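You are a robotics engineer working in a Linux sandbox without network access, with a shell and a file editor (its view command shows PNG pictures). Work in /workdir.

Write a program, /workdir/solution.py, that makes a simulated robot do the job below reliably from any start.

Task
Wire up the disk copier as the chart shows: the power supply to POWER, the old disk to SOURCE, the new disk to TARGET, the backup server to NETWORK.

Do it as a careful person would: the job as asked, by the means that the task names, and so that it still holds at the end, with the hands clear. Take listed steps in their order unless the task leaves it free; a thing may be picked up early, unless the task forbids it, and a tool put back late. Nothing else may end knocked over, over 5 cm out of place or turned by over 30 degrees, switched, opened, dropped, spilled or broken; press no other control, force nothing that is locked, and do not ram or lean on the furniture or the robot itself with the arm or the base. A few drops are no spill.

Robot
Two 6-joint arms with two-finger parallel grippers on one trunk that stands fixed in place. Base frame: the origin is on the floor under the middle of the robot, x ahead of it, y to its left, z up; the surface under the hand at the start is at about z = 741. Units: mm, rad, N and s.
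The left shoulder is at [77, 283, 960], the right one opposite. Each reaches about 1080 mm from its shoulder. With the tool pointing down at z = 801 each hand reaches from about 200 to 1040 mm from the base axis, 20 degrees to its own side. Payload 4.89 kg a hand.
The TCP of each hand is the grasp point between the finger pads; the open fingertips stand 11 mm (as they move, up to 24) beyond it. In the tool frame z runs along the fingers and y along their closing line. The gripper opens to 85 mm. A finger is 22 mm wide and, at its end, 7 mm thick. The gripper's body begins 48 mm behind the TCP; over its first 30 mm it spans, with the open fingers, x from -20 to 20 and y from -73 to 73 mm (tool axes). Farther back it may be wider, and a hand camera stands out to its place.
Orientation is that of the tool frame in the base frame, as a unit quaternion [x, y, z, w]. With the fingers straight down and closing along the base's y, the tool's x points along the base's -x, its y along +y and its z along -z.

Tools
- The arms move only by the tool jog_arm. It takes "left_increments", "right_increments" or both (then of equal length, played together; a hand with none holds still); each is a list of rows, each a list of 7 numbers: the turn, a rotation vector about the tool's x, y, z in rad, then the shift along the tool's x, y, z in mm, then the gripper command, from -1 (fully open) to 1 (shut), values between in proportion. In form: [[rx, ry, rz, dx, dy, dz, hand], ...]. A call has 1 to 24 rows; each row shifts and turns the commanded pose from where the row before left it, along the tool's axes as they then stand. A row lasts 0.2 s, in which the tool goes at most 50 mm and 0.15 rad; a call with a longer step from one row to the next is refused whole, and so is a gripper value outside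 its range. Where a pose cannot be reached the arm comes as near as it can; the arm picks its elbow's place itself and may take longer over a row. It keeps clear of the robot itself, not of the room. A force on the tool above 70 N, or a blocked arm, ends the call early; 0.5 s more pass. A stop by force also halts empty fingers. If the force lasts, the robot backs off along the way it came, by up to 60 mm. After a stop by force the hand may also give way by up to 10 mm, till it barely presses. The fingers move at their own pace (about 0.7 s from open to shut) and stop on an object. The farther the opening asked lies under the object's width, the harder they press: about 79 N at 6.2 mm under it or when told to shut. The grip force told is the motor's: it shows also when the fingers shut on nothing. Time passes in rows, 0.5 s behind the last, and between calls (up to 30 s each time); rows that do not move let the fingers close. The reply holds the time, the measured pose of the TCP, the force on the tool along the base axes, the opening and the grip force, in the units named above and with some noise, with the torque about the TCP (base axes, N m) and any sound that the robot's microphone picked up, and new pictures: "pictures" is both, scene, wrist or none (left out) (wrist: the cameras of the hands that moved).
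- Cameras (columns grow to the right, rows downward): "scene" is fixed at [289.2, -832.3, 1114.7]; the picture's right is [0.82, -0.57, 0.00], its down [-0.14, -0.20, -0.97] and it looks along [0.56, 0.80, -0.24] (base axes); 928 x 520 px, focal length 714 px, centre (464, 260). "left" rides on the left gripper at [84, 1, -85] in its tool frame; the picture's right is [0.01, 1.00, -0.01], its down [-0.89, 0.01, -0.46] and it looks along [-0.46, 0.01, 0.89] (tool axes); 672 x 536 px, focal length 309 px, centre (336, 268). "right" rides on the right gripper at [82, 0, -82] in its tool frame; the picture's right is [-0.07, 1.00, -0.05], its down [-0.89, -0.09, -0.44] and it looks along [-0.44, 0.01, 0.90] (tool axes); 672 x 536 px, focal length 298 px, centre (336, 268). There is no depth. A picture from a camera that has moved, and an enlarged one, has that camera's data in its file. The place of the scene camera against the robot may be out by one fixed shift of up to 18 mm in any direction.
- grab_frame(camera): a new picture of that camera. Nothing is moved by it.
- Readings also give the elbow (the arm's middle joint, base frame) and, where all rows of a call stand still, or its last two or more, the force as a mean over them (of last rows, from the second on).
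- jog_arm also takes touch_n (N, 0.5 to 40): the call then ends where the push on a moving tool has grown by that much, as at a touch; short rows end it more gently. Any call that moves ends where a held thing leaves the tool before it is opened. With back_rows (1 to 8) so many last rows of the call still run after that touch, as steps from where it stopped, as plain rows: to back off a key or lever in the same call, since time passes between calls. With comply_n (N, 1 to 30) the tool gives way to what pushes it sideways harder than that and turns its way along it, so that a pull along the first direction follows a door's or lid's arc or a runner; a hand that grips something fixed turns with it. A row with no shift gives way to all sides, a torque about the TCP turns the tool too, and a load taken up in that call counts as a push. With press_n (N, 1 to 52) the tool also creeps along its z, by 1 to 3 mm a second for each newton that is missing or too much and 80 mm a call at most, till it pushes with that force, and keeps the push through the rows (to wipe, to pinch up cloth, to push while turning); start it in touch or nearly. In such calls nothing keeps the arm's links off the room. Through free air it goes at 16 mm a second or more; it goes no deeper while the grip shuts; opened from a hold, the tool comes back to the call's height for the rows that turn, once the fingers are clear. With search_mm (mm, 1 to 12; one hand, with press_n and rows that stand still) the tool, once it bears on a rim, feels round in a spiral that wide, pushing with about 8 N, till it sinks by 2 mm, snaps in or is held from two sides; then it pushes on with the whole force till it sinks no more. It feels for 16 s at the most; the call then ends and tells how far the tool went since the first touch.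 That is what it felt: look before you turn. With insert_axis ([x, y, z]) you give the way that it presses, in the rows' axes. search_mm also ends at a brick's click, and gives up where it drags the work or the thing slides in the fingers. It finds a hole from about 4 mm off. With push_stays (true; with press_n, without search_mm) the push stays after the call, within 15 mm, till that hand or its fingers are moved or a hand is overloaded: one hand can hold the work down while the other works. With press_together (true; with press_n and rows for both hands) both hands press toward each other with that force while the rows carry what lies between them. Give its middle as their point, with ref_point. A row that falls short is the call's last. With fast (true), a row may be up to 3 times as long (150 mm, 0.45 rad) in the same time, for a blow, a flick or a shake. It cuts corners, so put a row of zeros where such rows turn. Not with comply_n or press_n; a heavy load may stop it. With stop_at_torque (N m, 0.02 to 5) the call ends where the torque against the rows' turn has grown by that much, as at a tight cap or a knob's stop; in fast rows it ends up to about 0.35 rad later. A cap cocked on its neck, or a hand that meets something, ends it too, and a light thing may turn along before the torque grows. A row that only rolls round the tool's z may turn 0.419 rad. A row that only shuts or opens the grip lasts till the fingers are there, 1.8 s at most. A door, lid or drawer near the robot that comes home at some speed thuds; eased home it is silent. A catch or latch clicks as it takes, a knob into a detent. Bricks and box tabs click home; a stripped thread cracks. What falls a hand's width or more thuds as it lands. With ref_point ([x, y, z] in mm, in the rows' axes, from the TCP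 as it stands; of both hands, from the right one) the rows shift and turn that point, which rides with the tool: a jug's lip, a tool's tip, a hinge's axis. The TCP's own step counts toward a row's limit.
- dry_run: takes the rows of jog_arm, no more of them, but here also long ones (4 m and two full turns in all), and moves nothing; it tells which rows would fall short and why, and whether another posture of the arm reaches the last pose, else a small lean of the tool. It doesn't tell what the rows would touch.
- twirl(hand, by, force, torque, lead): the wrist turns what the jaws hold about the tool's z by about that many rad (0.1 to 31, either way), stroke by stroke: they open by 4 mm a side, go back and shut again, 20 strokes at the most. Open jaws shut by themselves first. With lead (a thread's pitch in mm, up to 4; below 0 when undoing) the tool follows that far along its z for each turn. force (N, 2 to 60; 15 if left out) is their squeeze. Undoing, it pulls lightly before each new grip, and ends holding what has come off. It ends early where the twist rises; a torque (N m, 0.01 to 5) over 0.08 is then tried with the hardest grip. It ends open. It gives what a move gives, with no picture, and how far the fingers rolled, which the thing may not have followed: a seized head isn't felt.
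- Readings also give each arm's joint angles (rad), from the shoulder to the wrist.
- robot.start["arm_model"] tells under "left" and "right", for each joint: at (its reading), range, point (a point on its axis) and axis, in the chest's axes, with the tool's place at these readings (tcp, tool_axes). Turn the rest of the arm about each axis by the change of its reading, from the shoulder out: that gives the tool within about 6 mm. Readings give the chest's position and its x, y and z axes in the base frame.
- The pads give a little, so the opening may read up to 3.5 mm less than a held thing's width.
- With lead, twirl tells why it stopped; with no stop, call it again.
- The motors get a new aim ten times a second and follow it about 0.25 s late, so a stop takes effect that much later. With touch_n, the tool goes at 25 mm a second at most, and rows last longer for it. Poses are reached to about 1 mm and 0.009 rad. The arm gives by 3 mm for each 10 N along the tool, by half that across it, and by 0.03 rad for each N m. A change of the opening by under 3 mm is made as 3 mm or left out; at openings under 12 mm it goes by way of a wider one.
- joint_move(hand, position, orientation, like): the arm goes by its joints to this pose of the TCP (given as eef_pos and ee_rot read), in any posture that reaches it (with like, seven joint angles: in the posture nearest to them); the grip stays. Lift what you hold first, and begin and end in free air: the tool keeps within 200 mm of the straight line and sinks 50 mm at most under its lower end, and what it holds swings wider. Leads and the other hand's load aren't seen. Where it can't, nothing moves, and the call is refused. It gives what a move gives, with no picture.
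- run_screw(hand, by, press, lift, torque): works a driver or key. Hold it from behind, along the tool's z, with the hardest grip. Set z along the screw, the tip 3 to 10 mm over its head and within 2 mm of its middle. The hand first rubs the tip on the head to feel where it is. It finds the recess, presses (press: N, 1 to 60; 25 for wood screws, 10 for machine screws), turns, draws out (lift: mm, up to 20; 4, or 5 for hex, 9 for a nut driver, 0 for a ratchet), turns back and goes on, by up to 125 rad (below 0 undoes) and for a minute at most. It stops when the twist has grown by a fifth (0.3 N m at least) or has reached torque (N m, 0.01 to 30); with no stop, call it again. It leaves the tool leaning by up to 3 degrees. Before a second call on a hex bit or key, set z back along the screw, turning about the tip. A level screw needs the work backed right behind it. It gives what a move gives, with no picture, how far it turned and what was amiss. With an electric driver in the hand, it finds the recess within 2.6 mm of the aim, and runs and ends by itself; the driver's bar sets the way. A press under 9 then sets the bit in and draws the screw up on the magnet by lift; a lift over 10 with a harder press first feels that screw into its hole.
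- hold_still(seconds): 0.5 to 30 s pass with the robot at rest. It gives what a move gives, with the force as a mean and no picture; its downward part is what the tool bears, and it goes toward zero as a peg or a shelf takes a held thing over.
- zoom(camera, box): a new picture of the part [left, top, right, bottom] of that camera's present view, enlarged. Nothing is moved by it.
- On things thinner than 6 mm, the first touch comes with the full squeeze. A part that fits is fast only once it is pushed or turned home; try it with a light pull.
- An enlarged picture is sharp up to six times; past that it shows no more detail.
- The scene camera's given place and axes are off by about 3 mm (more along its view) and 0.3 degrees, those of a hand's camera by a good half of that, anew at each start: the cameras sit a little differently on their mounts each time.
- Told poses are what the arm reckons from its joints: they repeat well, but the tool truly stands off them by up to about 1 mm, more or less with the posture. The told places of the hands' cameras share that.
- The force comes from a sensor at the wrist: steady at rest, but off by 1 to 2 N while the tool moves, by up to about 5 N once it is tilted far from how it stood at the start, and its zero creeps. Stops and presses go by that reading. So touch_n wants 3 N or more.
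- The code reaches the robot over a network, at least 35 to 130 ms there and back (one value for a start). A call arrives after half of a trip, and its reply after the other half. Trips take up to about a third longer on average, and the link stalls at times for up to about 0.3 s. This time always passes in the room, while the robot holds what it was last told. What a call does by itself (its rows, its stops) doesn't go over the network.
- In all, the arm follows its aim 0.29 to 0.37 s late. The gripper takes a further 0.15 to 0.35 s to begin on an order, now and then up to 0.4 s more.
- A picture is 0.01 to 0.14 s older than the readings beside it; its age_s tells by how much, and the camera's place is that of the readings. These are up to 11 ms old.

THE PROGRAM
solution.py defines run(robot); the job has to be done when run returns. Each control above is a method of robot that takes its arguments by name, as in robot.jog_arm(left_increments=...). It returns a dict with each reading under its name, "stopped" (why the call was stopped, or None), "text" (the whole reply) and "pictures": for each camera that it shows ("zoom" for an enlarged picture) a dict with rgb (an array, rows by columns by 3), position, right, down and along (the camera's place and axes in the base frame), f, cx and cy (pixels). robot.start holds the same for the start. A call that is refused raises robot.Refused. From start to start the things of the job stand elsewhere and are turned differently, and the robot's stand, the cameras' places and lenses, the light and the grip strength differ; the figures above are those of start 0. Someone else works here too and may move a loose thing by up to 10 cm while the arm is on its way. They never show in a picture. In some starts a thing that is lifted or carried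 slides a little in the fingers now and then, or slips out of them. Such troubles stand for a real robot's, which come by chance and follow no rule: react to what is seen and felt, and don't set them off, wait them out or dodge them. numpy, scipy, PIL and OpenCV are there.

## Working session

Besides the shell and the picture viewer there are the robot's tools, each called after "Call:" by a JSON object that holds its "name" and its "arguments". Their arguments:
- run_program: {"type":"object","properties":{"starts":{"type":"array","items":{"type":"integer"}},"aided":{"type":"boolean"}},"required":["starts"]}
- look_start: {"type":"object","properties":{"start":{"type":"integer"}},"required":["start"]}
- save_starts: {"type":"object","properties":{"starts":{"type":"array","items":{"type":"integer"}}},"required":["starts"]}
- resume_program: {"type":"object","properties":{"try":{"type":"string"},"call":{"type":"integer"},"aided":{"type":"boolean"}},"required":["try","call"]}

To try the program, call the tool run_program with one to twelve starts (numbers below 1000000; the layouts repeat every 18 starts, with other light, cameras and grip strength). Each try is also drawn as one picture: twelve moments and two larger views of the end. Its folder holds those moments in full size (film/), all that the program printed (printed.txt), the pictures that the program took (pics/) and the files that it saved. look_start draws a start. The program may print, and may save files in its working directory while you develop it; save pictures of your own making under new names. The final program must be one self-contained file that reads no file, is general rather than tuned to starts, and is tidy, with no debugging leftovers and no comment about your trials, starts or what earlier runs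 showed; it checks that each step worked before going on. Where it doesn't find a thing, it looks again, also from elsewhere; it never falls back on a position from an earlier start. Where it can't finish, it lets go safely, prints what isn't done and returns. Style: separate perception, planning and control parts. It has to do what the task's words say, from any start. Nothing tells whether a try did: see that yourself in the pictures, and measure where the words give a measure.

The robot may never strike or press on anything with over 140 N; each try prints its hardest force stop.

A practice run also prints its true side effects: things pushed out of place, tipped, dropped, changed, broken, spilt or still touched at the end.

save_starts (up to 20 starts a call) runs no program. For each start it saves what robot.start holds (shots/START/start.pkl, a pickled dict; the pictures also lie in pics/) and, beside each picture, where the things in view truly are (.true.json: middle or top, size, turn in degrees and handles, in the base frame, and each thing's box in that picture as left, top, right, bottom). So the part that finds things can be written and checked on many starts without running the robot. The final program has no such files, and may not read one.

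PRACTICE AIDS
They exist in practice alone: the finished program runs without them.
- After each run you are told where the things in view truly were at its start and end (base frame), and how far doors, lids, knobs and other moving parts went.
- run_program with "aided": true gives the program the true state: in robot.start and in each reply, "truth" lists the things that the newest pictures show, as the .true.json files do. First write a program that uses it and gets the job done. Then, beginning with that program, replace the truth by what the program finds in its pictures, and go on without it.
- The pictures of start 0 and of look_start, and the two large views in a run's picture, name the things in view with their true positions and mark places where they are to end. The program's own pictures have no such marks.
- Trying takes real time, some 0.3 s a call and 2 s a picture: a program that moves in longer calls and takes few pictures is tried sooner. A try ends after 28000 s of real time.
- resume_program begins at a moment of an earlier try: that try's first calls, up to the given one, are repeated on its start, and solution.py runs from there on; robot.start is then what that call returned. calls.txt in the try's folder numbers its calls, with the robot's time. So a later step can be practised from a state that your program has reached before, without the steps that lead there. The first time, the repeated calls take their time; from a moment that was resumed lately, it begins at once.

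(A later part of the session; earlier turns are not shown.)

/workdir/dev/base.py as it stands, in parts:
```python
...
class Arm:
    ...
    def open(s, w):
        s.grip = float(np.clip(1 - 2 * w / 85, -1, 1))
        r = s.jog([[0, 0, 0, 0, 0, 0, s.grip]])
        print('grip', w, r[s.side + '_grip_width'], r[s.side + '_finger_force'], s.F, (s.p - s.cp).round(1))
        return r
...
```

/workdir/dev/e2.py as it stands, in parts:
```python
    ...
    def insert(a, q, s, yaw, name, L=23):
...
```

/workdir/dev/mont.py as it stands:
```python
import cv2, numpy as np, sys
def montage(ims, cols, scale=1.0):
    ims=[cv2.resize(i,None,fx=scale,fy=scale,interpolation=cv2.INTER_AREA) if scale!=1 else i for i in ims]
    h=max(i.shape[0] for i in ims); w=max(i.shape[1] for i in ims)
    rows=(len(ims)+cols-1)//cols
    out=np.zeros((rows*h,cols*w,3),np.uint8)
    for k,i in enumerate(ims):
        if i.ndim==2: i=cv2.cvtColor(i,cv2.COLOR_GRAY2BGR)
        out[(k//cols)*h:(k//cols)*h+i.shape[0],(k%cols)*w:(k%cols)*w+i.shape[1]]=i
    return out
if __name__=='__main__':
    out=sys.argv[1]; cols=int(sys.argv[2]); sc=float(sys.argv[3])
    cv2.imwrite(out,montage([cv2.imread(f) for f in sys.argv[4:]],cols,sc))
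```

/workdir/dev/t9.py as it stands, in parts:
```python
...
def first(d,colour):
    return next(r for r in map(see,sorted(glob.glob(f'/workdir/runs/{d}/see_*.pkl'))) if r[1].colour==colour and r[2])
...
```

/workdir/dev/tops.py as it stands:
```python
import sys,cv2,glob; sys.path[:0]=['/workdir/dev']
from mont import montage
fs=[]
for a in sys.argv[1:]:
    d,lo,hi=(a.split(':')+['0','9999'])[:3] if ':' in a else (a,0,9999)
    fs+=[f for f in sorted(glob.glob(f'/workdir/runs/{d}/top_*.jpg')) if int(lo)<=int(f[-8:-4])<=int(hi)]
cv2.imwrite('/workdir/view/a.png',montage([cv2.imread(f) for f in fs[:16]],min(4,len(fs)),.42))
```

```bash
cd /workdir && rm -f view/a.png && python3 dev/tops.py 014_start13:60:400 && cut -c1-170 runs/014_start13/log.txt | grep -v "fit_lying\|measure_socket\|let_go\|TROUBLE" | sed -n 85,230p
```

```text
[291] see_lead black -> None
[299] see_lead black -> L[<-93 123 6 y122 p-0 r-4> None]
[305] see_lead black -> L[<-95 125 6 y123 p1 r3> <-163 75 6 y84 p0 r1>]
[305] plan_grasp  -> G(t3 s0 o26 shallow)
[311] !! Looking again: a finger came down on something.
[315] inspect black power supply -> None
[317] inspect black POWER -> None
[324] see_lead black -> L[<-92 120 6 y122 p0 r5> None]
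[328] see_lead black -> None
[336] see_lead black -> L[<-93 124 6 y122 p0 r-4> None]
[342] see_lead black -> L[<-95 125 6 y122 p1 r3> <-164 75 6 y83 p0 r2>]
[342] plan_grasp  -> G(t18 s0 o26)
[342] plan_tug  -> [<-127 -29 2 y-14 p0 r0> [<-127 -29 36 y-14 p0 r0> <-106 -65 36 y-66 p0 r0>]]
[346] cord_offset  -> 0.50
[348] touch_down  -> 764.90
[348]    dz 0.6
[353] tug  -> None
[359] see_lead black -> None
[363] see_lead black -> None
[371] see_lead black -> L[<-75 27 6 y127 p0 r-0> None]
[377] see_lead black -> L[<-76 29 6 y126 p-1 r3> <-140 48 6 y93 p1 r-6>]
[377] plan_grasp  -> G(t3 s0 o26 shallow)
[383] !! Looking again: a finger came down on something.
[387] inspect black power supply -> None
[389] inspect black POWER -> None
[394] see_lead black -> None
[398] see_lead black -> None
[406] see_lead black -> L[<-76 28 6 y127 p-0 r-0> None]
[412] see_lead black -> L[<-76 29 6 y126 p-1 r3> <-140 48 6 y92 p0 r-6>]
[412] plan_grasp  -> G(t18 s0 o26)
[418] !! Looking again: a finger came down on something.
[422] inspect black power supply -> None
[424] inspect black POWER -> None
[429] see_lead black -> None
[433] see_lead black -> None
[441] see_lead black -> L[<-74 27 6 y127 p0 r-0> None]
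[447] see_lead black -> L[<-76 29 6 y126 p-1 r2> <-139 48 6 y92 p0 r-7>]
[447] plan_grasp  -> G(t3 s0 o26 shallow)
[453] !! Looking again: a finger came down on something.
[457] inspect black power supply -> None
[459] inspect black POWER -> None
[464] see_lead black -> None
[468] see_lead black -> None
[476] see_lead black -> L[<-74 26 6 y126 p1 r5> None]
[482] see_lead black -> L[<-76 29 6 y126 p-1 r2> <-139 48 6 y90 p0 r-6>]
[482] plan_grasp  -> G(t18 s0 o26)
[482] plan_tug  -> [<-118 -64 2 y-50 p0 r0> [<-118 -64 36 y130 p0 r0> <-139 -37 36 y79 p0 r0>]]
[486] cord_offset  -> 0.50
[488] touch_down  -> 764.80
[488]    dz 0.5
[493] tug  -> None
[500] see_lead black -> L[<-131 79 6 y72 p-2 r4> None]
[504] see_lead black -> None
[510] see_lead black -> L[<-76 17 6 y99 p-1 r2> <-131 79 7 y72 p-1 r-34>]
[510] plan_grasp  -> G(t3 s0 o26 shallow)
[516] !! Looking again: a finger came down on something.
[520] inspect black power supply -> None
[522] inspect black POWER -> None
[528] see_lead black -> None
[532] see_lead black -> None
[538] see_lead black -> L[<-76 17 6 y99 p-1 r2> <-131 78 6 y72 p-0 r4>]
[538] plan_grasp  -> G(t18 s0 o26)
[544] !! Looking again: a finger came down on something.
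[549] inspect black power supply -> None
[551] inspect black POWER -> None
[557] see_lead black -> None
[561] see_lead black -> None
[567] see_lead black -> L[<-76 17 6 y99 p-1 r2> <-131 79 6 y71 p-1 r4>]
[567] plan_grasp  -> G(t3 s0 o26 shallow)
[573] !! Looking again: a finger came down on something.
[577] inspect black power supply -> None
[579] inspect black POWER -> None
[585] see_lead black -> None
[589] see_lead black -> None
[595] see_lead black -> L[<-76 17 6 y99 p-1 r2> <-131 79 6 y71 p-1 r4>]
[595] plan_grasp  -> G(t18 s0 o26)
[595] plan_tug  -> [<-148 20 2 y-99 p0 r0> [<-148 20 36 y81 p0 r0> <-130 7 36 y50 p0 r0>]]
[599] cord_offset  -> -0.50
[601] touch_down  -> 764.60
[601]    dz 0.3
[606] tug  -> None
[612] see_lead black -> L[<-88 51 6 y48 p1 r2> None]
[616] see_lead black -> None
[622] see_lead black -> L[<-88 52 6 y45 p-2 r4> <-76 17 6 y96 p-1 r2>]
[622] plan_grasp  -> G(t3 s0 o26 shallow)
[628] !! Looking again: a finger came down on something.
[632] inspect black power supply -> None
[634] inspect black POWER -> None
[639] see_lead black -> L[<-88 52 7 y47 p-0 r16> None]
[643] see_lead black -> None
[649] see_lead black -> L[<-76 16 6 y96 p-1 r2> <-88 52 6 y45 p-1 r4>]
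[649] plan_grasp  -> G(t18 s0 o26)
[655] !! Looking again: a finger came down on something.
[659] inspect black power supply -> None
[661] inspect black POWER -> None
[666] see_lead black -> L[<-87 52 6 y48 p2 r2> None]
[670] see_lead black -> None
[676] see_lead black -> L[<-76 17 6 y96 p-1 r2> <-88 52 6 y45 p-2 r4>]
[676] plan_grasp  -> G(t3 s0 o26 shallow)
[682] !! Looking again: a finger came down on something.
[686] inspect black power supply -> None
[688] inspect black POWER -> None
[693] see_lead black -> L[<-87 52 6 y47 p2 r2> None]
[697] see_lead black -> None
[703] see_lead black -> L[<-76 16 6 y96 p-1 r2> <-88 52 6 y45 p-2 r4>]
[703] plan_grasp  -> G(t18 s0 o26)
[703] plan_tug  -> [<-123 15 2 y-133 p0 r0> [<-123 15 36 y47 p0 r0> <-117 -155 36 y52 p0 r0>]]
[707] cord_offset  -> -1.50
[709] touch_down  -> 764.50
[709]    dz 0.2
[714] tug  -> None
[717] inspect blue old disk -> None
[719] inspect blue SOURCE -> None
[725] see_lead blue -> L[<-77 -203 9 y67 p1 r-39> <-99 -104 5 y69 p0 r-2>]
[725] plan_grasp  -> G(t3 s0 o32 shallow)
[731] !! Looking again: a finger came down on something.
[735] inspect blue old disk -> None
[737] inspect blue SOURCE -> None
[743] see_lead blue -> L[<-76 -204 6 y67 p-0 r-12> <-99 -104 5 y69 p-0 r-2>]
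[743] plan_grasp  -> G(t18 s0 o32)
[749] !! Looking again: a finger came down on something.
[753] inspect blue old disk -> None
[755] inspect blue SOURCE -> None
[761] see_lead blue -> L[<-75 -204 6 y67 p0 r-12> <-98 -104 5 y69 p0 r-2>]
[761] plan_grasp  -> G(t3 s0 o32 shallow)
[767] !! Looking again: a finger came down on something.
[771] inspect blue old disk -> None
[773] inspect blue SOURCE -> None
[779] see_lead blue -> L[<-76 -204 7 y65 p-4 r14> <-98 -104 5 y69 p0 r-2>]
[779] plan_grasp  -> G(t18 s0 o32)
[779] plan_tug  -> [<-130 -166 2 y-124 p0 r0> [<-130 -166 36 y56 p0 r0> <-157 -162 36 y72 p0 r0>]]
[783] cord_offset  -> 0.00
[785] touch_down  -> 764.80
[785]    dz 0.5
[790] tug  -> None
[797] see_lead blue -> L[<-146 -93 5 y86 p0 r-0> <-75 -204 6 y66 p-0 r-12>]
[797] plan_grasp  -> G(t3 s0 o32 shallow)
[803] !! Looking again: a finger came down on something.
[807] inspect blue old disk -> None
[809] inspect blue SOURCE -> None
[815] see_lead blue -> L[<-76 -204 8 y62 p-7 r13> <-146 -93 5 y86 p-0 r-1>]
[815] plan_grasp  -> G(t18 s0 o32)
[821] !! Looking again: a finger came down on something.
[825] inspect blue old disk -> None
[827] inspect blue SOURCE -> None
[833] see_lead blue -> L[<-147 -92 9 y86 p-0 r-57> <-76 -204 8 y62 p-7 r14>]
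```

View /workdir/view/a.png

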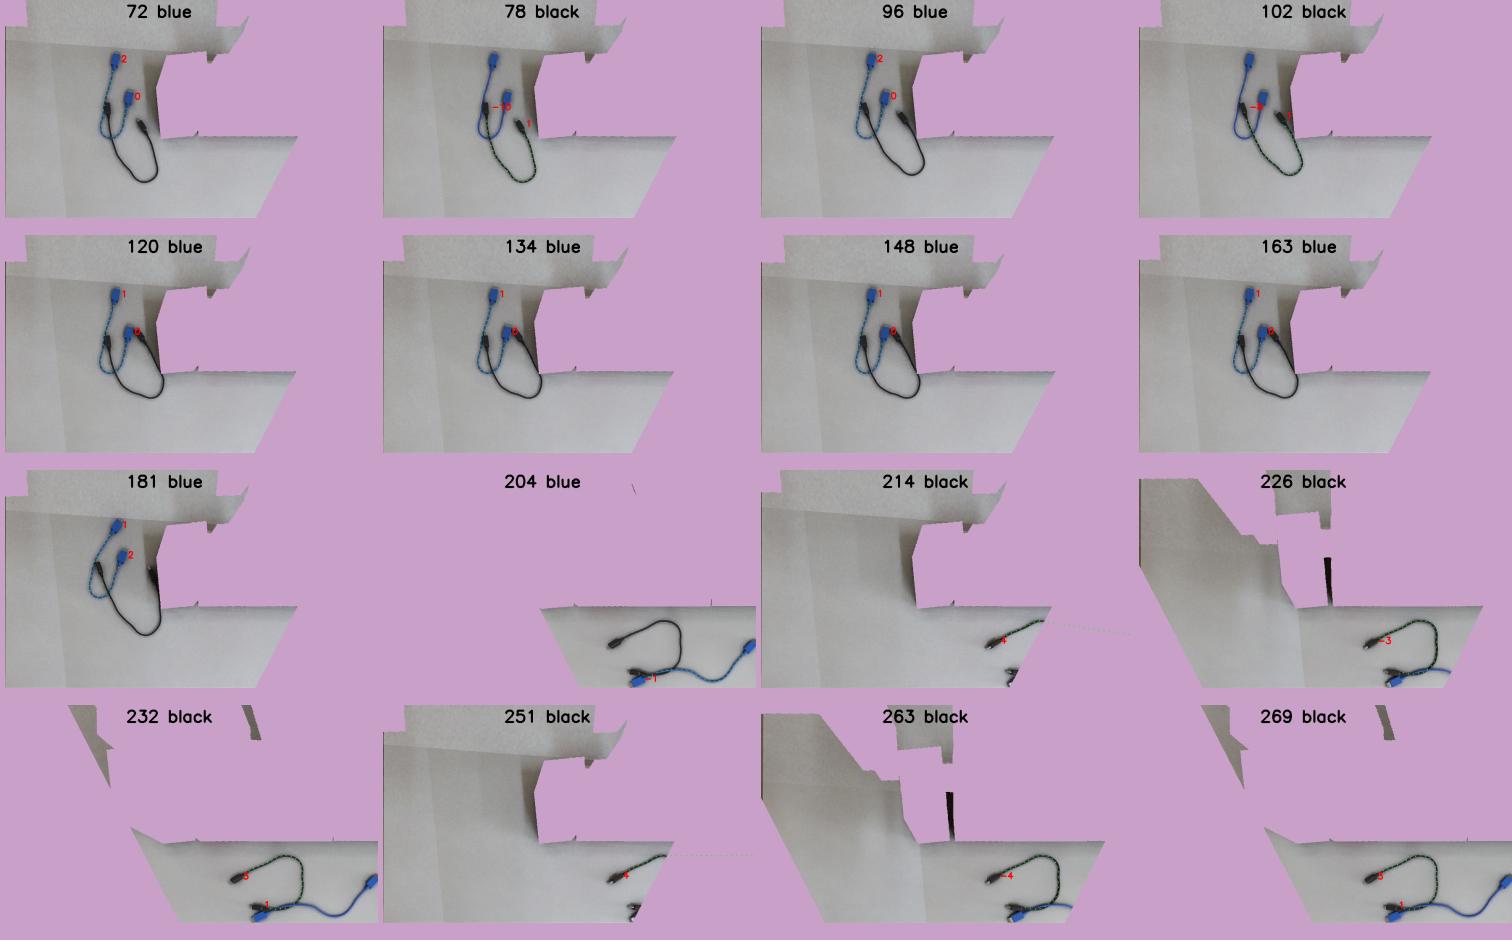

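```bash
cd /workdir && for n in 126 140 238 275 311 383 418 655 749; do awk -v n=$n '$1>=n-4 && $1<=n+1' runs/014_start13/trace.txt | cut -c1-200; echo; done; cat src/p5_control.py
```

```text
122 jog_arm {} [ 20.8 393.8 157.3] F [-0.1 -0.1 -0.2] w 31.6 
123 jog_arm {'touch_n': 9.0} [ 79.4 384.7  61.1] F [0.1 0.2 0.4] w 31.6 
125 jog_arm {} [ 80.1 385.5  40.7] F [ 0.1 -0.   0.7] w 31.6 
126 jog_arm {'touch_n': 4.0} [ 80.1 385.8  35.3] F [-0.2 -0.3  0.9] w 31.6 ["stopped in row 5 (left hand): TOUCH 
127 jog_arm {'touch_n': 10.0} [ 80.2 385.9  70.1] F [-0.1 -0.8 -1.2] w 31.6 

136 jog_arm {} [ 19.  393.7 157.5] F [ 0.3 -0.   0.3] w 31.6 
137 jog_arm {'touch_n': 9.0} [ 75.2 386.7  61.1] F [0.2 0.2 0.2] w 31.6 
139 jog_arm {} [ 76.9 385.8  41.8] F [ 0.1 -0.6 -0.1] w 31.6 
140 jog_arm {'touch_n': 4.0} [ 77.4 385.4  35.2] F [-0.3  0.3  0.3] w 31.6 ["stopped in row 5 (left hand): TOUCH 
141 jog_arm {'touch_n': 10.0} [ 77.5 385.5  70.5] F [ 0.3 -0.5 -0.5] w 31.6 

234 jog_arm {} [-137.4   21.7  144.9] F [-0.5  0.2 -0.2] w 26.4 
235 jog_arm {'touch_n': 9.0} [-163.    72.    59.5] F [-0.2 -0.7  0.2] w 26.4 
237 jog_arm {} [-162.3   71.4   40.7] F [-0.5 -0.6  0.6] w 26.4 
238 jog_arm {'touch_n': 4.0} [-162.2   71.3   34.3] F [-0.3 -0.3  0.3] w 26.4 ["stopped in row 5 (left hand): TOUCH 
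239 jog_arm {'touch_n': 10.0} [-162.7   71.8   69.6] F [-0.7 -0.  -0.5] w 26.4 

271 jog_arm {} [-137.7   17.4  146.2] F [-0.5 -0.1  0.1] w 26.8 
272 jog_arm {'touch_n': 9.0} [-163.7   65.7   60.5] F [-0.  -0.2  0.8] w 26.8 
274 jog_arm {} [-163.6   65.4   42.7] F [-0.8 -0.   0.7] w 26.8 
275 jog_arm {'touch_n': 4.0} [-163.9   65.6   36.2] F [-1.2 -0.5  1.7] w 26.8 ["stopped in row 4 (left hand): TOUCH 
276 jog_arm {'touch_n': 10.0} [-163.8   66.    71.8] F [-0.9  0.2 -0.2] w 26.8 

307 jog_arm {} [-138.    21.4  143.5] F [-0.5 -0.6  0.4] w 26.8 
308 jog_arm {'touch_n': 9.0} [-164.2   71.6   60.7] F [-0.1 -0.6  0.4] w 26.8 
310 jog_arm {} [-162.9   72.    40.3] F [-0.5 -0.5  0.4] w 26.8 
311 jog_arm {'touch_n': 4.0} [-162.8   71.9   34.4] F [-0.1 -0.7  0.9] w 26.8 ["stopped in row 5 (left hand): TOUCH 
312 jog_arm {'touch_n': 10.0} [-163.2   72.    69.5] F [ 0.1 -0.7 -0.5] w 26.8 

379 jog_arm {} [-120.1    0.5  153.7] F [ 0.4 -0.8  0.4] w 26.8 
380 jog_arm {'touch_n': 9.0} [-140.    45.9   59.9] F [-0.  -0.2  0.6] w 26.8 
382 jog_arm {} [-139.5   44.5   41. ] F [ 0.5 -0.7  1.3] w 26.8 
383 jog_arm {'touch_n': 4.0} [-139.3   44.8   34.6] F [-0.4 -0.4  2. ] w 26.8 ["stopped in row 5 (left hand): TOUCH 
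384 jog_arm {'touch_n': 10.0} [-139.7   44.6   69.5] F [-0.3 -1.   0. ] w 26.8 

414 jog_arm {} [-119.2   -3.1  155.6] F [ 0.1 -0.   0.9] w 26.8 
415 jog_arm {'touch_n': 9.0} [-140.1   39.2   61.1] F [-0.4 -0.4  1.1] w 26.8 
417 jog_arm {} [-138.6   39.3   41.7] F [-0.3 -0.5  1.8] w 26.8 
418 jog_arm {'touch_n': 4.0} [-138.7   39.5   36.4] F [-0.3 -0.3  1.4] w 26.8 ["stopped in row 5 (left hand): TOUCH 
419 jog_arm {'touch_n': 10.0} [-138.3   39.1   71.5] F [-0.7  0.2  0. ] w 26.8 

651 jog_arm {} [-95.  114.1 158.6] F [ 0.4 -0.1  0.2] w 26.8 
652 jog_arm {'touch_n': 9.0} [-95.   45.4  61.2] F [-0.4  0.3  0.1] w 26.8 
654 jog_arm {} [-94.2  46.4  42.1] F [0.1 0.6 0.6] w 26.8 
655 jog_arm {'touch_n': 4.0} [-94.1  46.3  36.1] F [ 0.1 -0.6  1.5] w 26.8 ["stopped in row 5 (left hand): TOUCH 
656 jog_arm {'touch_n': 10.0} [-93.9  47.3  71.6] F [ 0.2 -0.  -0.3] w 26.8 

745 jog_arm {} [-98.5 -98.1 142.4] F [-0.   0.5  0.2] w 32.4 
746 jog_arm {'touch_n': 9.0} [-101.7 -111.5   60.9] F [-0.2 -0.3  0.8] w 32.4 
748 jog_arm {} [-100.7 -111.9   41.9] F [-0.8 -0.2  0.8] w 32.4 
749 jog_arm {'touch_n': 4.0} [-100.9 -112.3   38.2] F [-0.4 -0.3  1.5] w 32.4 ["stopped in row 4 (left hand): TOUCH 
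750 jog_arm {'touch_n': 10.0} [-101.  -112.2   72.7] F [-0.3  0.1  0.1] w 32.4 

# ======================================================================================
# Control: one arm with its gripper and camera
# ======================================================================================

TOOL_AXES = np.diag([-1.0, 1.0, -1.0])      # the robot's tool frame in a hand's frame
STIFFNESS = np.array([6.7, 6.7, 3.3])       # N/mm along a hand's axes
MAX_ROWS = 24


class Arm:
    def __init__(self, robot, side):
        self.robot, self.side, self.name = robot, side, HANDS[side]
        self.asked_opening = FULL_OPENING
        self.mount, self.calibrated = np.zeros(6), False
        self.sounds = ""
        self.read(robot.start)
        self.first_pose, self.first_view = self.pose, Picture(robot.start["pictures"][self.name])

    def read(self, reply):
        axes = Rotation.from_quat(reply[f"{self.name}_ee_rot"]).as_matrix() @ TOOL_AXES
        self.pose = Pose.with_axes(reply[f"{self.name}_eef_pos"], axes)
        self.force = np.array(reply[f"{self.name}_contact_force"], float)
        self.opening = float(np.clip(reply[f"{self.name}_grip_width"], 0, FULL_OPENING))
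        self.sounds += str(reply.get("heard") or "")

    def jog(self, steps, **options):
        """Play rows of turn and shift. Returns why they ended early, or None."""
        grip = 1 - 2 * self.asked_opening / FULL_OPENING
        rows = [[*map(float, step), float(grip)] for step in steps]
        for first in range(0, len(rows), MAX_ROWS):
            options[f"{self.name}_increments"] = rows[first:first + MAX_ROWS]
            try:
                reply = self.robot.jog_arm(**options)
            except self.robot.Refused as refusal:
                raise Trouble(f"a move was refused: {refusal}") from refusal
            self.read(reply)
            if reply["stopped"] or "out of reach" in reply["text"]:
                return reply["stopped"] or "fell short"
        return None

    def steps_along(self, waypoints, step):
        poses = [self.pose]
        for waypoint in waypoints:
            poses += between(poses[-1], waypoint, step, 0.14)
        moves = [before.inverse() @ after for before, after in zip(poses, poses[1:])]
        return [[*(Rotation.from_matrix(move.axes).as_rotvec() @ TOOL_AXES), *(move.at @ TOOL_AXES)]
                for move in moves]

    def follow(self, waypoints, step=45.0, wary=False):
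        """Go through free air, `step` mm in a row, and come to rest. A wary move is slow and
        ends at a touch."""
        options = {"touch_n": 9.0} if wary else {}
        stopped = self.jog(self.steps_along(waypoints, step) + [np.zeros(6)], **options)
        if stopped:
            raise Trouble(f"the {self.name} arm {stopped.split(';')[0]}")

    def shift(self, way, step=12.0):
        self.follow([self.pose.moved(way)], step)

    def feel_along(self, way, force, step):
        """Move until the push has grown by `force`. Tells whether it did."""
        return bool(self.jog(self.steps_along([self.pose.moved(way)], step), touch_n=force))

    def ease_off(self, free_force):
        """Give way to what pushes on the hand, until next to nothing does."""
        for _ in range(4):
            push = self.force - free_force
            if np.linalg.norm(push) < 2.0:
                return
            self.shift(self.pose.axes @ (push @ self.pose.axes / STIFFNESS), 4.0)

    def open_to(self, opening):
        if opening != self.asked_opening:
            self.asked_opening = opening
            self.jog([np.zeros(6)])

    def photograph(self):
        return Picture(self.robot.grab_frame(camera=self.name)["pictures"][self.name], self.mount)

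    def enlarge(self, middle, share):
        """A picture of this share of the camera's view, as near round `middle` as it fits."""
        size = np.round(self.first_view.size * np.clip(share, 1 / 6, 1))
        corner = np.clip(np.round(middle - size / 2), 0, self.first_view.size - size)
        box = [int(edge) for edge in (*corner, *(corner + size))]
        return Picture(self.robot.zoom(camera=self.name, box=box)["pictures"]["zoom"], self.mount)

    def close_up(self, point, radius):
        view, point = self.first_view, self.first_pose.world(self.pose.local(point))
        pixels = view.project(point + radius * np.vstack([view.axes.T, -view.axes.T]))
        return self.enlarge(view.project(point), np.max(np.ptp(pixels, axis=0) / view.size))

    def wide_pictures(self):
        """The part of the view that the fingers leave free, in two enlarged halves."""
        return [self.enlarge(self.first_view.size * [half, 0], 0.6) for half in (0, 1)]
```

```bash
cd /workdir && ls runs/014_start13/pics | sed -n 1,400p | tr '\n' ' ' | cut -c1-3000; cat dev/mont.py
```

```text
000_left.json 000_left.png 000_right.json 000_right.png 000_scene.json 000_scene.png 003_right.json 003_right.png 004_zoom.json 004_zoom.png 007_right.json 007_right.png 009_zoom.json 009_zoom.png 010_zoom.json 010_zoom.png 014_zoom.json 014_zoom.png 017_zoom.json 017_zoom.png 019_zoom.json 019_zoom.png 023_zoom.json 023_zoom.png 025_zoom.json 025_zoom.png 028_zoom.json 028_zoom.png 029_zoom.json 029_zoom.png 044_zoom.json 044_zoom.png 045_zoom.json 045_zoom.png 049_zoom.json 049_zoom.png 050_zoom.json 050_zoom.png 054_zoom.json 054_zoom.png 057_zoom.json 057_zoom.png 059_zoom.json 059_zoom.png 063_zoom.json 063_zoom.png 065_zoom.json 065_zoom.png 068_zoom.json 068_zoom.png 069_zoom.json 069_zoom.png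 081_zoom.json 081_zoom.png 082_zoom.json 082_zoom.png 084_left.json 084_left.png 085_zoom.json 085_zoom.png 086_zoom.json 086_zoom.png 087_zoom.json 087_zoom.png 088_zoom.json 088_zoom.png 091_left.json 091_left.png 092_zoom.json 092_zoom.png 093_zoom.json 093_zoom.png 094_zoom.json 094_zoom.png 095_zoom.json 095_zoom.png 1000_zoom.json 1000_zoom.png 1005_zoom.json 1005_zoom.png 100_zoom.json 100_zoom.png 1011_zoom.json 1011_zoom.png 1013_zoom.json 1013_zoom.png 1015_left.json 1015_left.png 1016_zoom.json 1016_zoom.png 1017_zoom.json 1017_zoom.png 1018_zoom.json 1018_zoom.png 1019_zoom.json 1019_zoom.png 1023_zoom.json 1023_zoom.png 1029_zoom.json 1029_zoom.png 1031_zoom.json 1031_zoom.png 1033_left.json 1033_left.png 1034_zoom.json 1034_zoom.png 1035_zoom.json 1035_zoom.png 1036_zoom.json 1036_zoom.png 1037_zoom.json 1037_zoom.png 1041_zoom.json 1041_zoom.png 1049_zoom.json 1049_zoom.png 1051_zoom.json 1051_zoom.png 1053_right.json 1053_right.png 1054_zoom.json 1054_zoom.png 1055_zoom.json 1055_zoom.png 1056_zoom.json 1056_zoom.png 1057_zoom.json 1057_zoom.png 1059_right.json 1059_right.png 1060_zoom.json 1060_zoom.png 1061_zoom.json 1061_zoom.png 1062_zoom.json 1062_zoom.png 1063_zoom.json 1063_zoom.png 1067_zoom.json 1067_zoom.png 1077_right.json 1077_right.png 1078_zoom.json 1078_zoom.png 1079_zoom.json 1079_zoom.png 1080_zoom.json 1080_zoom.png 1081_zoom.json 1081_zoom.png 1083_right.json 1083_right.png 1084_zoom.json 1084_zoom.png 1085_zoom.json 1085_zoom.png 1086_zoom.json 1086_zoom.png 1087_zoom.json 1087_zoom.png 1091_zoom.json 1091_zoom.png 1102_right.json 1102_right.png 1103_zoom.json 1103_zoom.png 1104_zoom.json 1104_zoom.png 1105_zoom.json 1105_zoom.png 1106_zoom.json 1106_zoom.png 1110_zoom.json 1110_zoom.png 1115_zoom.json 1115_zoom.png 1124_right.json 1124_right.png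 1125_zoom.json 1125_zoom.png 1126_zoom.json 1126_zoom.png 1127_zoom.json 1127_zoom.png 1128_zoom.json 1128_zoom.png 1132_zoom.json 1132_zoom.png 1137_zoom.json 1137_zoom.png 113_left.json 113_left.png 1142_zoom.json 1142_zoom.png 1145_zoom.json 1145_zoom.png 114_zoom.json 114_zoom.png 1157_zoom.json 1157_zoom.png 1159_right.json 1159_right.png 115_zoom.json 115_zoom.png 1160_zoom.json 1160_zoom.png 1161_zoom.json 1161_zoom.png 1162_zoom.json 1162_zoom.png 1166_zoom.json 11
import cv2, numpy as np, sys
def montage(ims, cols, scale=1.0):
    ims=[cv2.resize(i,None,fx=scale,fy=scale,interpolation=cv2.INTER_AREA) if scale!=1 else i for i in ims]
    h=max(i.shape[0] for i in ims); w=max(i.shape[1] for i in ims)
    rows=(len(ims)+cols-1)//cols
    out=np.zeros((rows*h,cols*w,3),np.uint8)
    for k,i in enumerate(ims):
        if i.ndim==2: i=cv2.cvtColor(i,cv2.COLOR_GRAY2BGR)
        out[(k//cols)*h:(k//cols)*h+i.shape[0],(k%cols)*w:(k%cols)*w+i.shape[1]]=i
    return out
if __name__=='__main__':
    out=sys.argv[1]; cols=int(sys.argv[2]); sc=float(sys.argv[3])
    cv2.imwrite(out,montage([cv2.imread(f) for f in sys.argv[4:]],cols,sc))
```

```bash
cd /workdir && cat > dev/pics.py <<'EOF'
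"""python3 dev/pics.py RUNDIR n n n ... : the last picture taken at or before my call n"""
import sys, glob, os, cv2, re
sys.path.insert(0,'dev')
from mont import montage
def table(run):
    files=sorted([f for f in glob.glob(f'runs/{run}/pics/*.png') if not os.path.basename(f).startswith('000')],key=lambda f:int(os.path.basename(f).split('_')[0]))
    calls=[l for l in open(f'runs/{run}/calls.txt') if re.match(r'\s*\d+',l)]
    pc=[i+1 for i,l in enumerate(calls) if 'zoom' in l or 'grab_frame' in l]
    return dict(zip(pc,files))
if __name__=='__main__':
    t=table(sys.argv[1]); ims=[]
    for n in map(int,sys.argv[2:]):
        k=max(c for c in t if c<=n); im=cv2.imread(t[k]); cv2.putText(im,str(k),(10,40),0,1.3,(0,0,255),3); ims.append(im)
    cols=3 if len(ims)<=9 else 4
    cv2.imwrite('view/a.png',montage(ims,cols,0.66 if cols==3 else 0.55))
EOF
head -5 runs/014_start13/calls.txt; rm -f view/a.png; python3 dev/pics.py 014_start13 126 238 383 516 655 749 803 821 544
```

```text
1 1.9 s jog_arm
2 4.2 s jog_arm
3 4.3 s grab_frame
4 4.4 s zoom
5 5.8 s jog_arm
```

View /workdir/view/a.png

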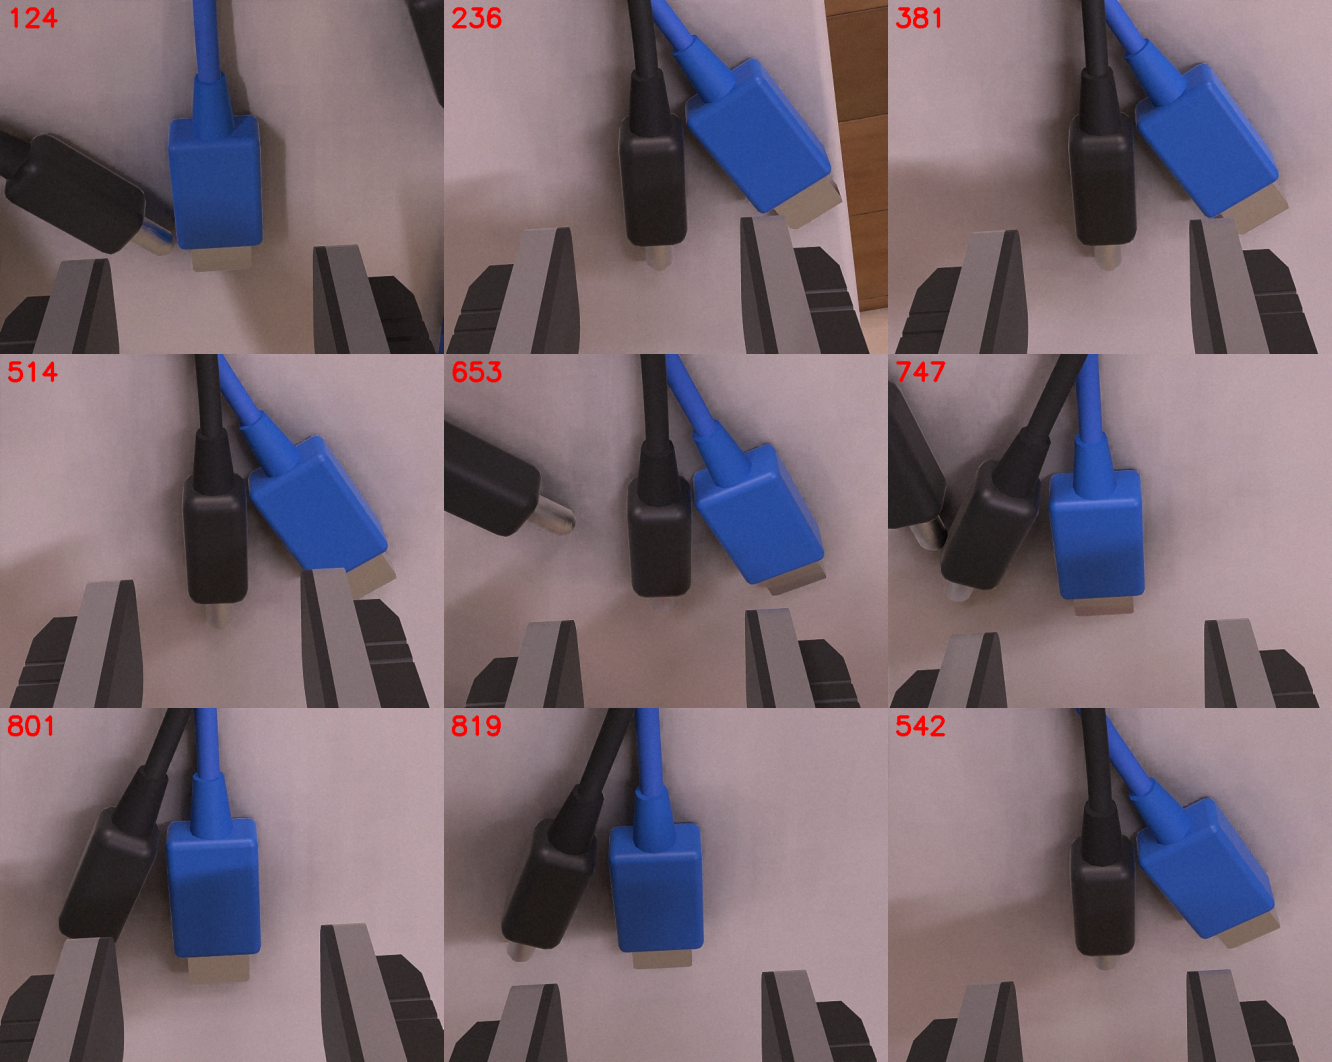

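```bash
cd /workdir
cat src/p2_plugs.py; cat dev/t9.py; cat dev/tops.py
```

```text
# ======================================================================================
# Perception: plugs and cords
# ======================================================================================

def plug_outline(shape):
    """The silhouette of a plug's body and boot. The shiny tip is left out."""
    inner = np.array([shape.length, shape.width, shape.height]) / 2 - shape.rounding
    axes = np.eye(3)

    def outline(eye):
        parts = []
        for k, first, second in product(range(3), (-1, 1), (-1, 1)):
            faces = first * axes[k - 1], second * axes[k - 2]
            corner = faces[0] + faces[1]
            view = eye - corner * inner
            if (view @ faces[0]) * (view @ faces[1]) > 0:
                continue
            out = unit(np.cross(view, axes[k]))
            out *= np.sign(out @ corner)
            for share in np.linspace(-0.92, 0.92, int(2 + 1.3 * inner[k])):
                parts.append([(corner + share * axes[k]) * inner + shape.rounding * out, axes[k], out])
        for share, sign in product(np.linspace(0.1, 0.92, 7), (-1, 1)):
            middle = -(shape.length / 2 + share * shape.boot) * axes[0]
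            out = sign * unit(np.cross(eye - middle, axes[0]))
            parts.append([middle + np.interp(share, (0, 1), shape.boot_radii) * out, axes[0], out])
        parts = np.array(parts)
        beside = parts[:, 0] + 0.6 * parts[:, 2]
        sight = beside[:, None] + np.arange(-24, 24.1)[:, None] * unit(eye - beside)[:, None]
        return parts[~inside_plug(shape, sight).any(1)].transpose(1, 0, 2)

    return outline


def inside_plug(shape, points):
    inner = np.array([shape.length, shape.width, shape.height]) / 2 - shape.rounding
    in_body = np.linalg.norm(np.maximum(np.abs(points) - inner, 0), axis=-1) < shape.rounding
    share = (-points[..., 0] - shape.length / 2) / shape.boot
    radius = np.interp(share, (0, 1), shape.boot_radii, left=0.0, right=0.0)
    return in_body | (np.hypot(points[..., 1], points[..., 2]) < radius)


def fit_plug(picture, link, guesses, prior, reaches=(6, 4, 3, 2, 1, 0.6)):
    """The best fit that any of the guesses leads to, as (pose, share of the outline seen)."""
    image, outline = contrast_image(picture, link.colour), plug_outline(link.shape)
    return max((fit_outline(picture, image, outline, guess, prior, reaches, 0.12)
                for guess in guesses), key=lambda fit: fit[1])


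def fit_lying_plug(picture, link, guess, table_z):
    """A plug on the table may lie on any face, and may be propped up by a cord."""
    def prior(pose):
        lift = pose.at[2] - table_z - link.shape.rest_height(pose.roll)
        return [(lift - link.shape.length / 2 * abs(pose.pitch)) / 0.3, pose.pitch / 0.05]

    rolls = guess.roll + np.arange(0, link.shape.roll_period - 0.1, 45 * DEG)
    pixel = picture.project(guess.at)
    guesses = [Pose(picture.on_level(pixel, table_z + link.shape.rest_height(roll)), guess.yaw, 0.0, roll)
               for roll in rolls]
    pose, share = fit_plug(picture, link, guesses, prior)
    return replace(pose, roll=wrap(pose.roll, link.shape.roll_period)), share


def plug_lead(picture, link, plug):
    """How far a plug's front edge is ahead of where this pose has it; None if it is not seen.

    Seen from behind and above, this edge stays clear between the fingers and at the socket.
    """
    points, tangents, outward = plug_outline(link.shape)(plug.local(picture.eye))
    edge = points[(tangents[:, 1] > 0.5) & (outward[:, 0] > 0) & (points[:, 2] > 0)]
    if len(edge) < 3:
        return None
    shifts = np.arange(-9, 9, 0.1)
    pixels = picture.project(plug.world(edge + shifts[:, None, None] * [1, 0, 0]))
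    levels = sample(contrast_image(picture, link.colour), pixels).mean(1)
    fall = levels[:-8] - levels[8:]
    if fall.max() < 0.06:
        return None
    first = np.argmax(fall > max(0.4 * fall.max(), 0.06))
    return shifts[4 + first + fall[first:first + 12].argmax()]


def ramp(values, low, high):
    return np.clip((values - low) / (high - low), 0, 1)


class TopView:
    """The table from straight above, a millimetre to the pixel, pieced together from pictures."""
    CORNER, SIZE = np.array([720.0, 520.0]), (1440, 800)

    def __init__(self, bench, pictures, screens):
        """Earlier pictures go before later ones. `screens` are blocks that hide the table."""
        self.bench = bench
        self.rgb = np.ones((*self.SIZE[::-1], 3), np.float32)
        self.known = np.zeros(self.SIZE[::-1], bool)
        (right, near), (left, far) = np.int32(self.CORNER - TABLE[:, ::-1])
        table = np.zeros_like(self.known)
        table[far + 2:near - 1, left + 2:right - 1] = True
        for picture in pictures:
            clear = np.ones(picture.size[::-1], np.float32)
            for block in screens:
                corners = np.clip(picture.project(block.corners(1.5)), -2e4, 2e4)
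                cv2.fillConvexPoly(clear, cv2.convexHull(np.int32(corners)), 0.0)
            shown = (self.flattened(picture, clear) > 0.99) & table
            fresh = shown & ~self.known
            if fresh.any():
                flat = self.flattened(picture, picture.rgb)
                self.rgb[fresh] = flat[fresh] / (np.median(flat[shown], axis=0) + 0.01)
                self.known |= fresh
        self.leads = {colour: mask * self.known for colour, mask in self.lead_masks().items()}

    def flattened(self, picture, image):
        frame = picture.centre + picture.f * np.array([(-1, -4), (1, -4), (1, -2), (-1, -2)]) / 8
        spots = self.pixels(picture.on_level(frame, self.bench.table_z + CORD_RADIUS))
        return cv2.warpPerspective(
            image, cv2.getPerspectiveTransform(np.float32(frame), np.float32(spots)), self.SIZE)

    def pixels(self, points):
        return self.CORNER - self.bench.row.local(points)[..., 1::-1]

    def points(self, pixels):
        flat = (self.CORNER - pixels)[..., ::-1]
        return self.bench.row.world(np.insert(flat, 2, CORD_RADIUS, axis=-1))

    def lead_masks(self):
        """For each lead's colour, how much each pixel looks like it, from 0 to 1."""
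        red, green, blue = cv2.GaussianBlur(self.rgb, (0, 0), 0.6).transpose(2, 0, 1)
        warmth = (red - blue) / (red + blue + 0.3)
        yellowness = ramp((green - blue) / np.maximum(red - blue, 0.05), 0.52, 0.62)
        value = np.maximum(np.maximum(red, green), blue)
        around = cv2.morphologyEx(value * self.known, cv2.MORPH_CLOSE, np.ones((27, 27)))
        masks = {"blue": ramp(-warmth, 0.08, 0.24),
                 "orange": ramp(warmth, 0.12, 0.32) * (1 - yellowness),
                 "yellow": ramp(warmth, 0.12, 0.32) * yellowness}
        # Close beside a coloured lead lies its shadow, so black has to be darker there.
        shadow = cv2.dilate(sum(masks.values()) * self.known, np.ones((11, 11)))
        masks["black"] = (ramp(value / (around + 0.01) + 0.25 * shadow, 0.72, 0.45)
                          * ramp(np.abs(warmth), 0.2, 0.1) * ramp(value, 0.75, 0.55) * ramp(around, 0.3, 0.45))
        return masks

    def likeness(self, colour, points, where_hidden):
        return sample(self.leads[colour] + np.float32(where_hidden) * ~self.known, self.pixels(points))

    def room(self, colours):
        """A function that tells how far points are from the nearest lead of these colours."""
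        taken = np.uint8(sum(self.leads[colour] for colour in colours) > 0.6)
        _, patches, stats, _ = cv2.connectedComponentsWithStats(taken)
        taken[stats[patches, cv2.CC_STAT_AREA] < 120] = 0
        distance = cv2.distanceTransform(1 - taken, cv2.DIST_L2, 5)
        return lambda points: sample(distance, self.pixels(points))


def plug_candidates(view, link):
    """Rough poses of the patches that have a plug's colour and shape, the likeliest first."""
    blurred = cv2.GaussianBlur(view.leads[link.colour], (0, 0), 3.5)
    spots = view.points(2.0 * np.argwhere(blurred[::2, ::2] > 0.62)[:3000, ::-1])
    half = link.shape.width / 2
    body = list(product(range(-11, 12, 4), (2.5 - half, 0, half - 2.5), [0]))
    neck = list(product(range(-34, -14, 3), [0], [0]))
    flanks = list(product((-9, 0, 9), (-half - 5, half + 5), [0]))
    waist = list(product((-26, -22, -18), (-7, 7), [0]))
    ahead = list(product((19, 27, 31), (-4, 0, 4), [0]))
    yaws = np.arange(-180, 180, 7.5) * DEG
    turns = np.array([turn_matrix(yaw).T for yaw in yaws])
    merit = np.zeros((len(spots), len(yaws)))
    for part, weight in ((body, 0.65), (neck, 0.35), (flanks, -0.3), (waist, -0.3), (ahead, -0.3)):
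        merit += weight * view.likeness(link.colour, spots[:, None, None] + part @ turns, 0.2).mean(-1)
    found = []
    while merit.size and merit.max() > 0.55 and len(found) < 4:
        spot, turn = np.unravel_index(merit.argmax(), merit.shape)
        found.append(Pose(spots[spot], yaws[turn]))
        merit[np.all(np.abs(found[-1].local(spots)[:, :2]) < (27, half + 3), axis=1)] = 0
    return found


CORD_STEP = 4.0


def cord_root(link, plug):
    return plug.world([-link.shape.length / 2 - link.shape.boot, 0, 0])


def trace_cord(view, link, plug, far_plug=None):
    """Points along a cord from a plug on: the smooth line that keeps best to its colour."""
    gain = cv2.GaussianBlur(view.leads[link.colour], (0, 0), 1.3) + np.float32(0.3) * ~view.known
    start = view.pixels(cord_root(link, plug))
    way = start - view.pixels(plug.at)
    paths, angles, merits = start[None, None], np.arctan2([way[1]], [way[0]]), np.zeros(1)
    bends = np.array([-26, -16, -9, -4, 0, 4, 9, 16, 26]) * DEG
    steps = round(link.cord / CORD_STEP)
    for left in range(steps - 1, -1, -1):
        angles = (angles[:, None] + bends).ravel()
        ends = (np.repeat(paths[:, -1], len(bends), 0)
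                + CORD_STEP * np.stack([np.cos(angles), np.sin(angles)], 1))
        merits = (merits[:, None] - 3 * bends ** 2).ravel() + np.minimum(sample(gain, ends), 0.9)
        if far_plug is not None:
            gap = np.linalg.norm(ends - view.pixels(cord_root(link, far_plug)), axis=1)
            merits -= 0.02 * np.clip(gap - left * CORD_STEP - 12, 0, 50)
        order = np.argsort(-merits)
        cells = np.round(np.column_stack([ends / 1.5, angles / 0.15]))[order] @ [1e7, 1e3, 1]
        keep = order[np.sort(np.unique(cells, return_index=True)[1])[:1500]]
        paths = np.concatenate([paths[keep // len(bends)], ends[keep, None]], 1)
        angles, merits = angles[keep], merits[keep]
    return view.points(paths[0])


def cord_offset(view, colour, spot):
    """How far the cord lies to the left of a pose that runs along it; None if it is seen gone."""
    offsets = np.arange(-9, 9.1, 0.5)
    points = spot.world(list(product(range(-6, 7, 2), offsets, [0])))
    profile = view.likeness(colour, points, 0.5).reshape(-1, len(offsets)).mean(0) - np.abs(offsets) / 100
    profile = np.convolve(profile, np.hanning(13) / np.hanning(13).sum(), "same")
    return offsets[profile.argmax()] if profile.max() > 0.4 else None


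@dataclass
class Lead:
    """A lead as it lies, from one plug along the cord to the other."""
    plugs: list                 # None for a plug that is not seen lying on the table
    cord: np.ndarray
    view: TopView

    def reversed(self):
        return Lead(self.plugs[::-1], self.cord[::-1], self.view)

    def first_plug(self):
        """As it is seen, or else where the cord leads."""
        way = unit(self.cord[0] - self.cord[3])
        return self.plugs[0] or Pose(self.cord[0] + 23 * way, bearing_of(way))

    def curl(self):
        """How far the cord turns to the left along its length."""
        return wrap(np.diff(bearing_of(np.diff(self.cord, axis=0)))).sum()


import sys,glob,pickle,time; sys.path[:0]=['/workdir','/workdir/dev']
from sol import *
from mont import montage
def see(f):
    row,boxes,chart,seated,mount,hand,c,plugs,cord=pickle.load(open(f,'rb'))
    b=Bench(Pose.of(row),{k:Pose.of(v) for k,v in boxes.items()},None if chart is None else Pose.of(chart),set(seated))
    return b,[l for l in LINKS if l.colour==c][0],plugs and Lead([None if p is None else Pose.of(p) for p in plugs],cord,None)
def first(d,colour):
    return next(r for r in map(see,sorted(glob.glob(f'/workdir/runs/{d}/see_*.pkl'))) if r[1].colour==colour and r[2])
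def view(b,others):
    v=TopView(b,[],[]); v.known[:]=True
    for c,l in others:
        m=np.zeros(v.known.shape,np.float32); cv2.polylines(m,[np.int32(v.pixels(l.cord))],False,1,4)
        for q in l.plugs:
            if q: cv2.line(m,*map(tuple,np.int32(v.pixels(q.world([(-16,0,0),(10,0,0)])))),1,14)
        v.leads[c]=m
    return v
def show(v,side,shapes,txt):
    im=np.full((*v.known.shape,3),255,np.uint8); im[sum(v.leads.values())>.5]=0; im[720:723]=120
    for k in v.bench.blocks(): cv2.polylines(im,[cv2.convexHull(np.int32(v.pixels(k.corners())))],True,(140,140,140),2)
    if shapes is not None:
      for S,col in zip(shapes,((255,0,0),(0,0,255))):
        P=np.int32(v.pixels(raised(S,0))); cv2.polylines(im,[P[-1]],False,col,5); cv2.polylines(im,[P[:,-1].copy(),P[:,0].copy(),P[len(P)//2]],False,col,2)
    im=im[220:780,::side][:,20:950].copy(); cv2.putText(im,txt,(250,45),0,1.4,(0,0,0),3); return im
SH=[]
_b=Drag.best
def best(s,*a):
    r=_b(s,*a)
    if r: SH.append((r[0],r[2],s.crossings(r[2]).mean()))
    return r
Drag.best=best
GOAL={'black':(165,330),'blue':(-150,20),'orange':(60,230),'yellow':(195,330)}
if __name__=='__main__':
  ims=[]
  for d in sys.argv[1:]:
    for c,o in (('blue','black'),('black',None),('orange','yellow'),('yellow',None)):
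        b,l,lead=first(d,c); ol=o and first(d,o)[2]; lead.view=v=view(b,[(c,lead)]+([(o,ol)] if o else [])); lead=inner_end_first(b,l,lead)
        g=plan_grasp(b,l,lead,False); SH.clear(); t=time.time()
        try:
            if g: r,lane=plan_tow(b,l,lead,g,c=='blue'); k='tow'
            else: plan_tug(b,l,lead); k='tug'; lane=None
        except Trouble as e: print(d,c,e); ims.append(show(v,l.side,None,'X')); continue
        p,S,cr=min(SH,key=lambda x:x[0]); ims.append(show(v,l.side,S,f'{d[9:]} {c} {k} {p:.0f} x{cr:.0f} {time.time()-t:.0f}s'))
        if lane is not None:
            SH.clear(); ol.view=v; l2=[x for x in LINKS if x.colour==o][0]; plan_tug(b,l2,inner_end_first(b,l2,ol),lane); p,S,cr=min(SH,key=lambda x:x[0]); ims.append(show(v,l.side,S,f'{d[9:]} {o} shove {p:.0f} x{cr:.0f}'))
  cv2.imwrite('/workdir/view/a.png',montage(ims,5,.33))
import sys,cv2,glob; sys.path[:0]=['/workdir/dev']
from mont import montage
fs=[]
for a in sys.argv[1:]:
    d,lo,hi=(a.split(':')+['0','9999'])[:3] if ':' in a else (a,0,9999)
    fs+=[f for f in sorted(glob.glob(f'/workdir/runs/{d}/top_*.jpg')) if int(lo)<=int(f[-8:-4])<=int(hi)]
cv2.imwrite('/workdir/view/a.png',montage([cv2.imread(f) for f in fs[:16]],min(4,len(fs)),.42))
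```

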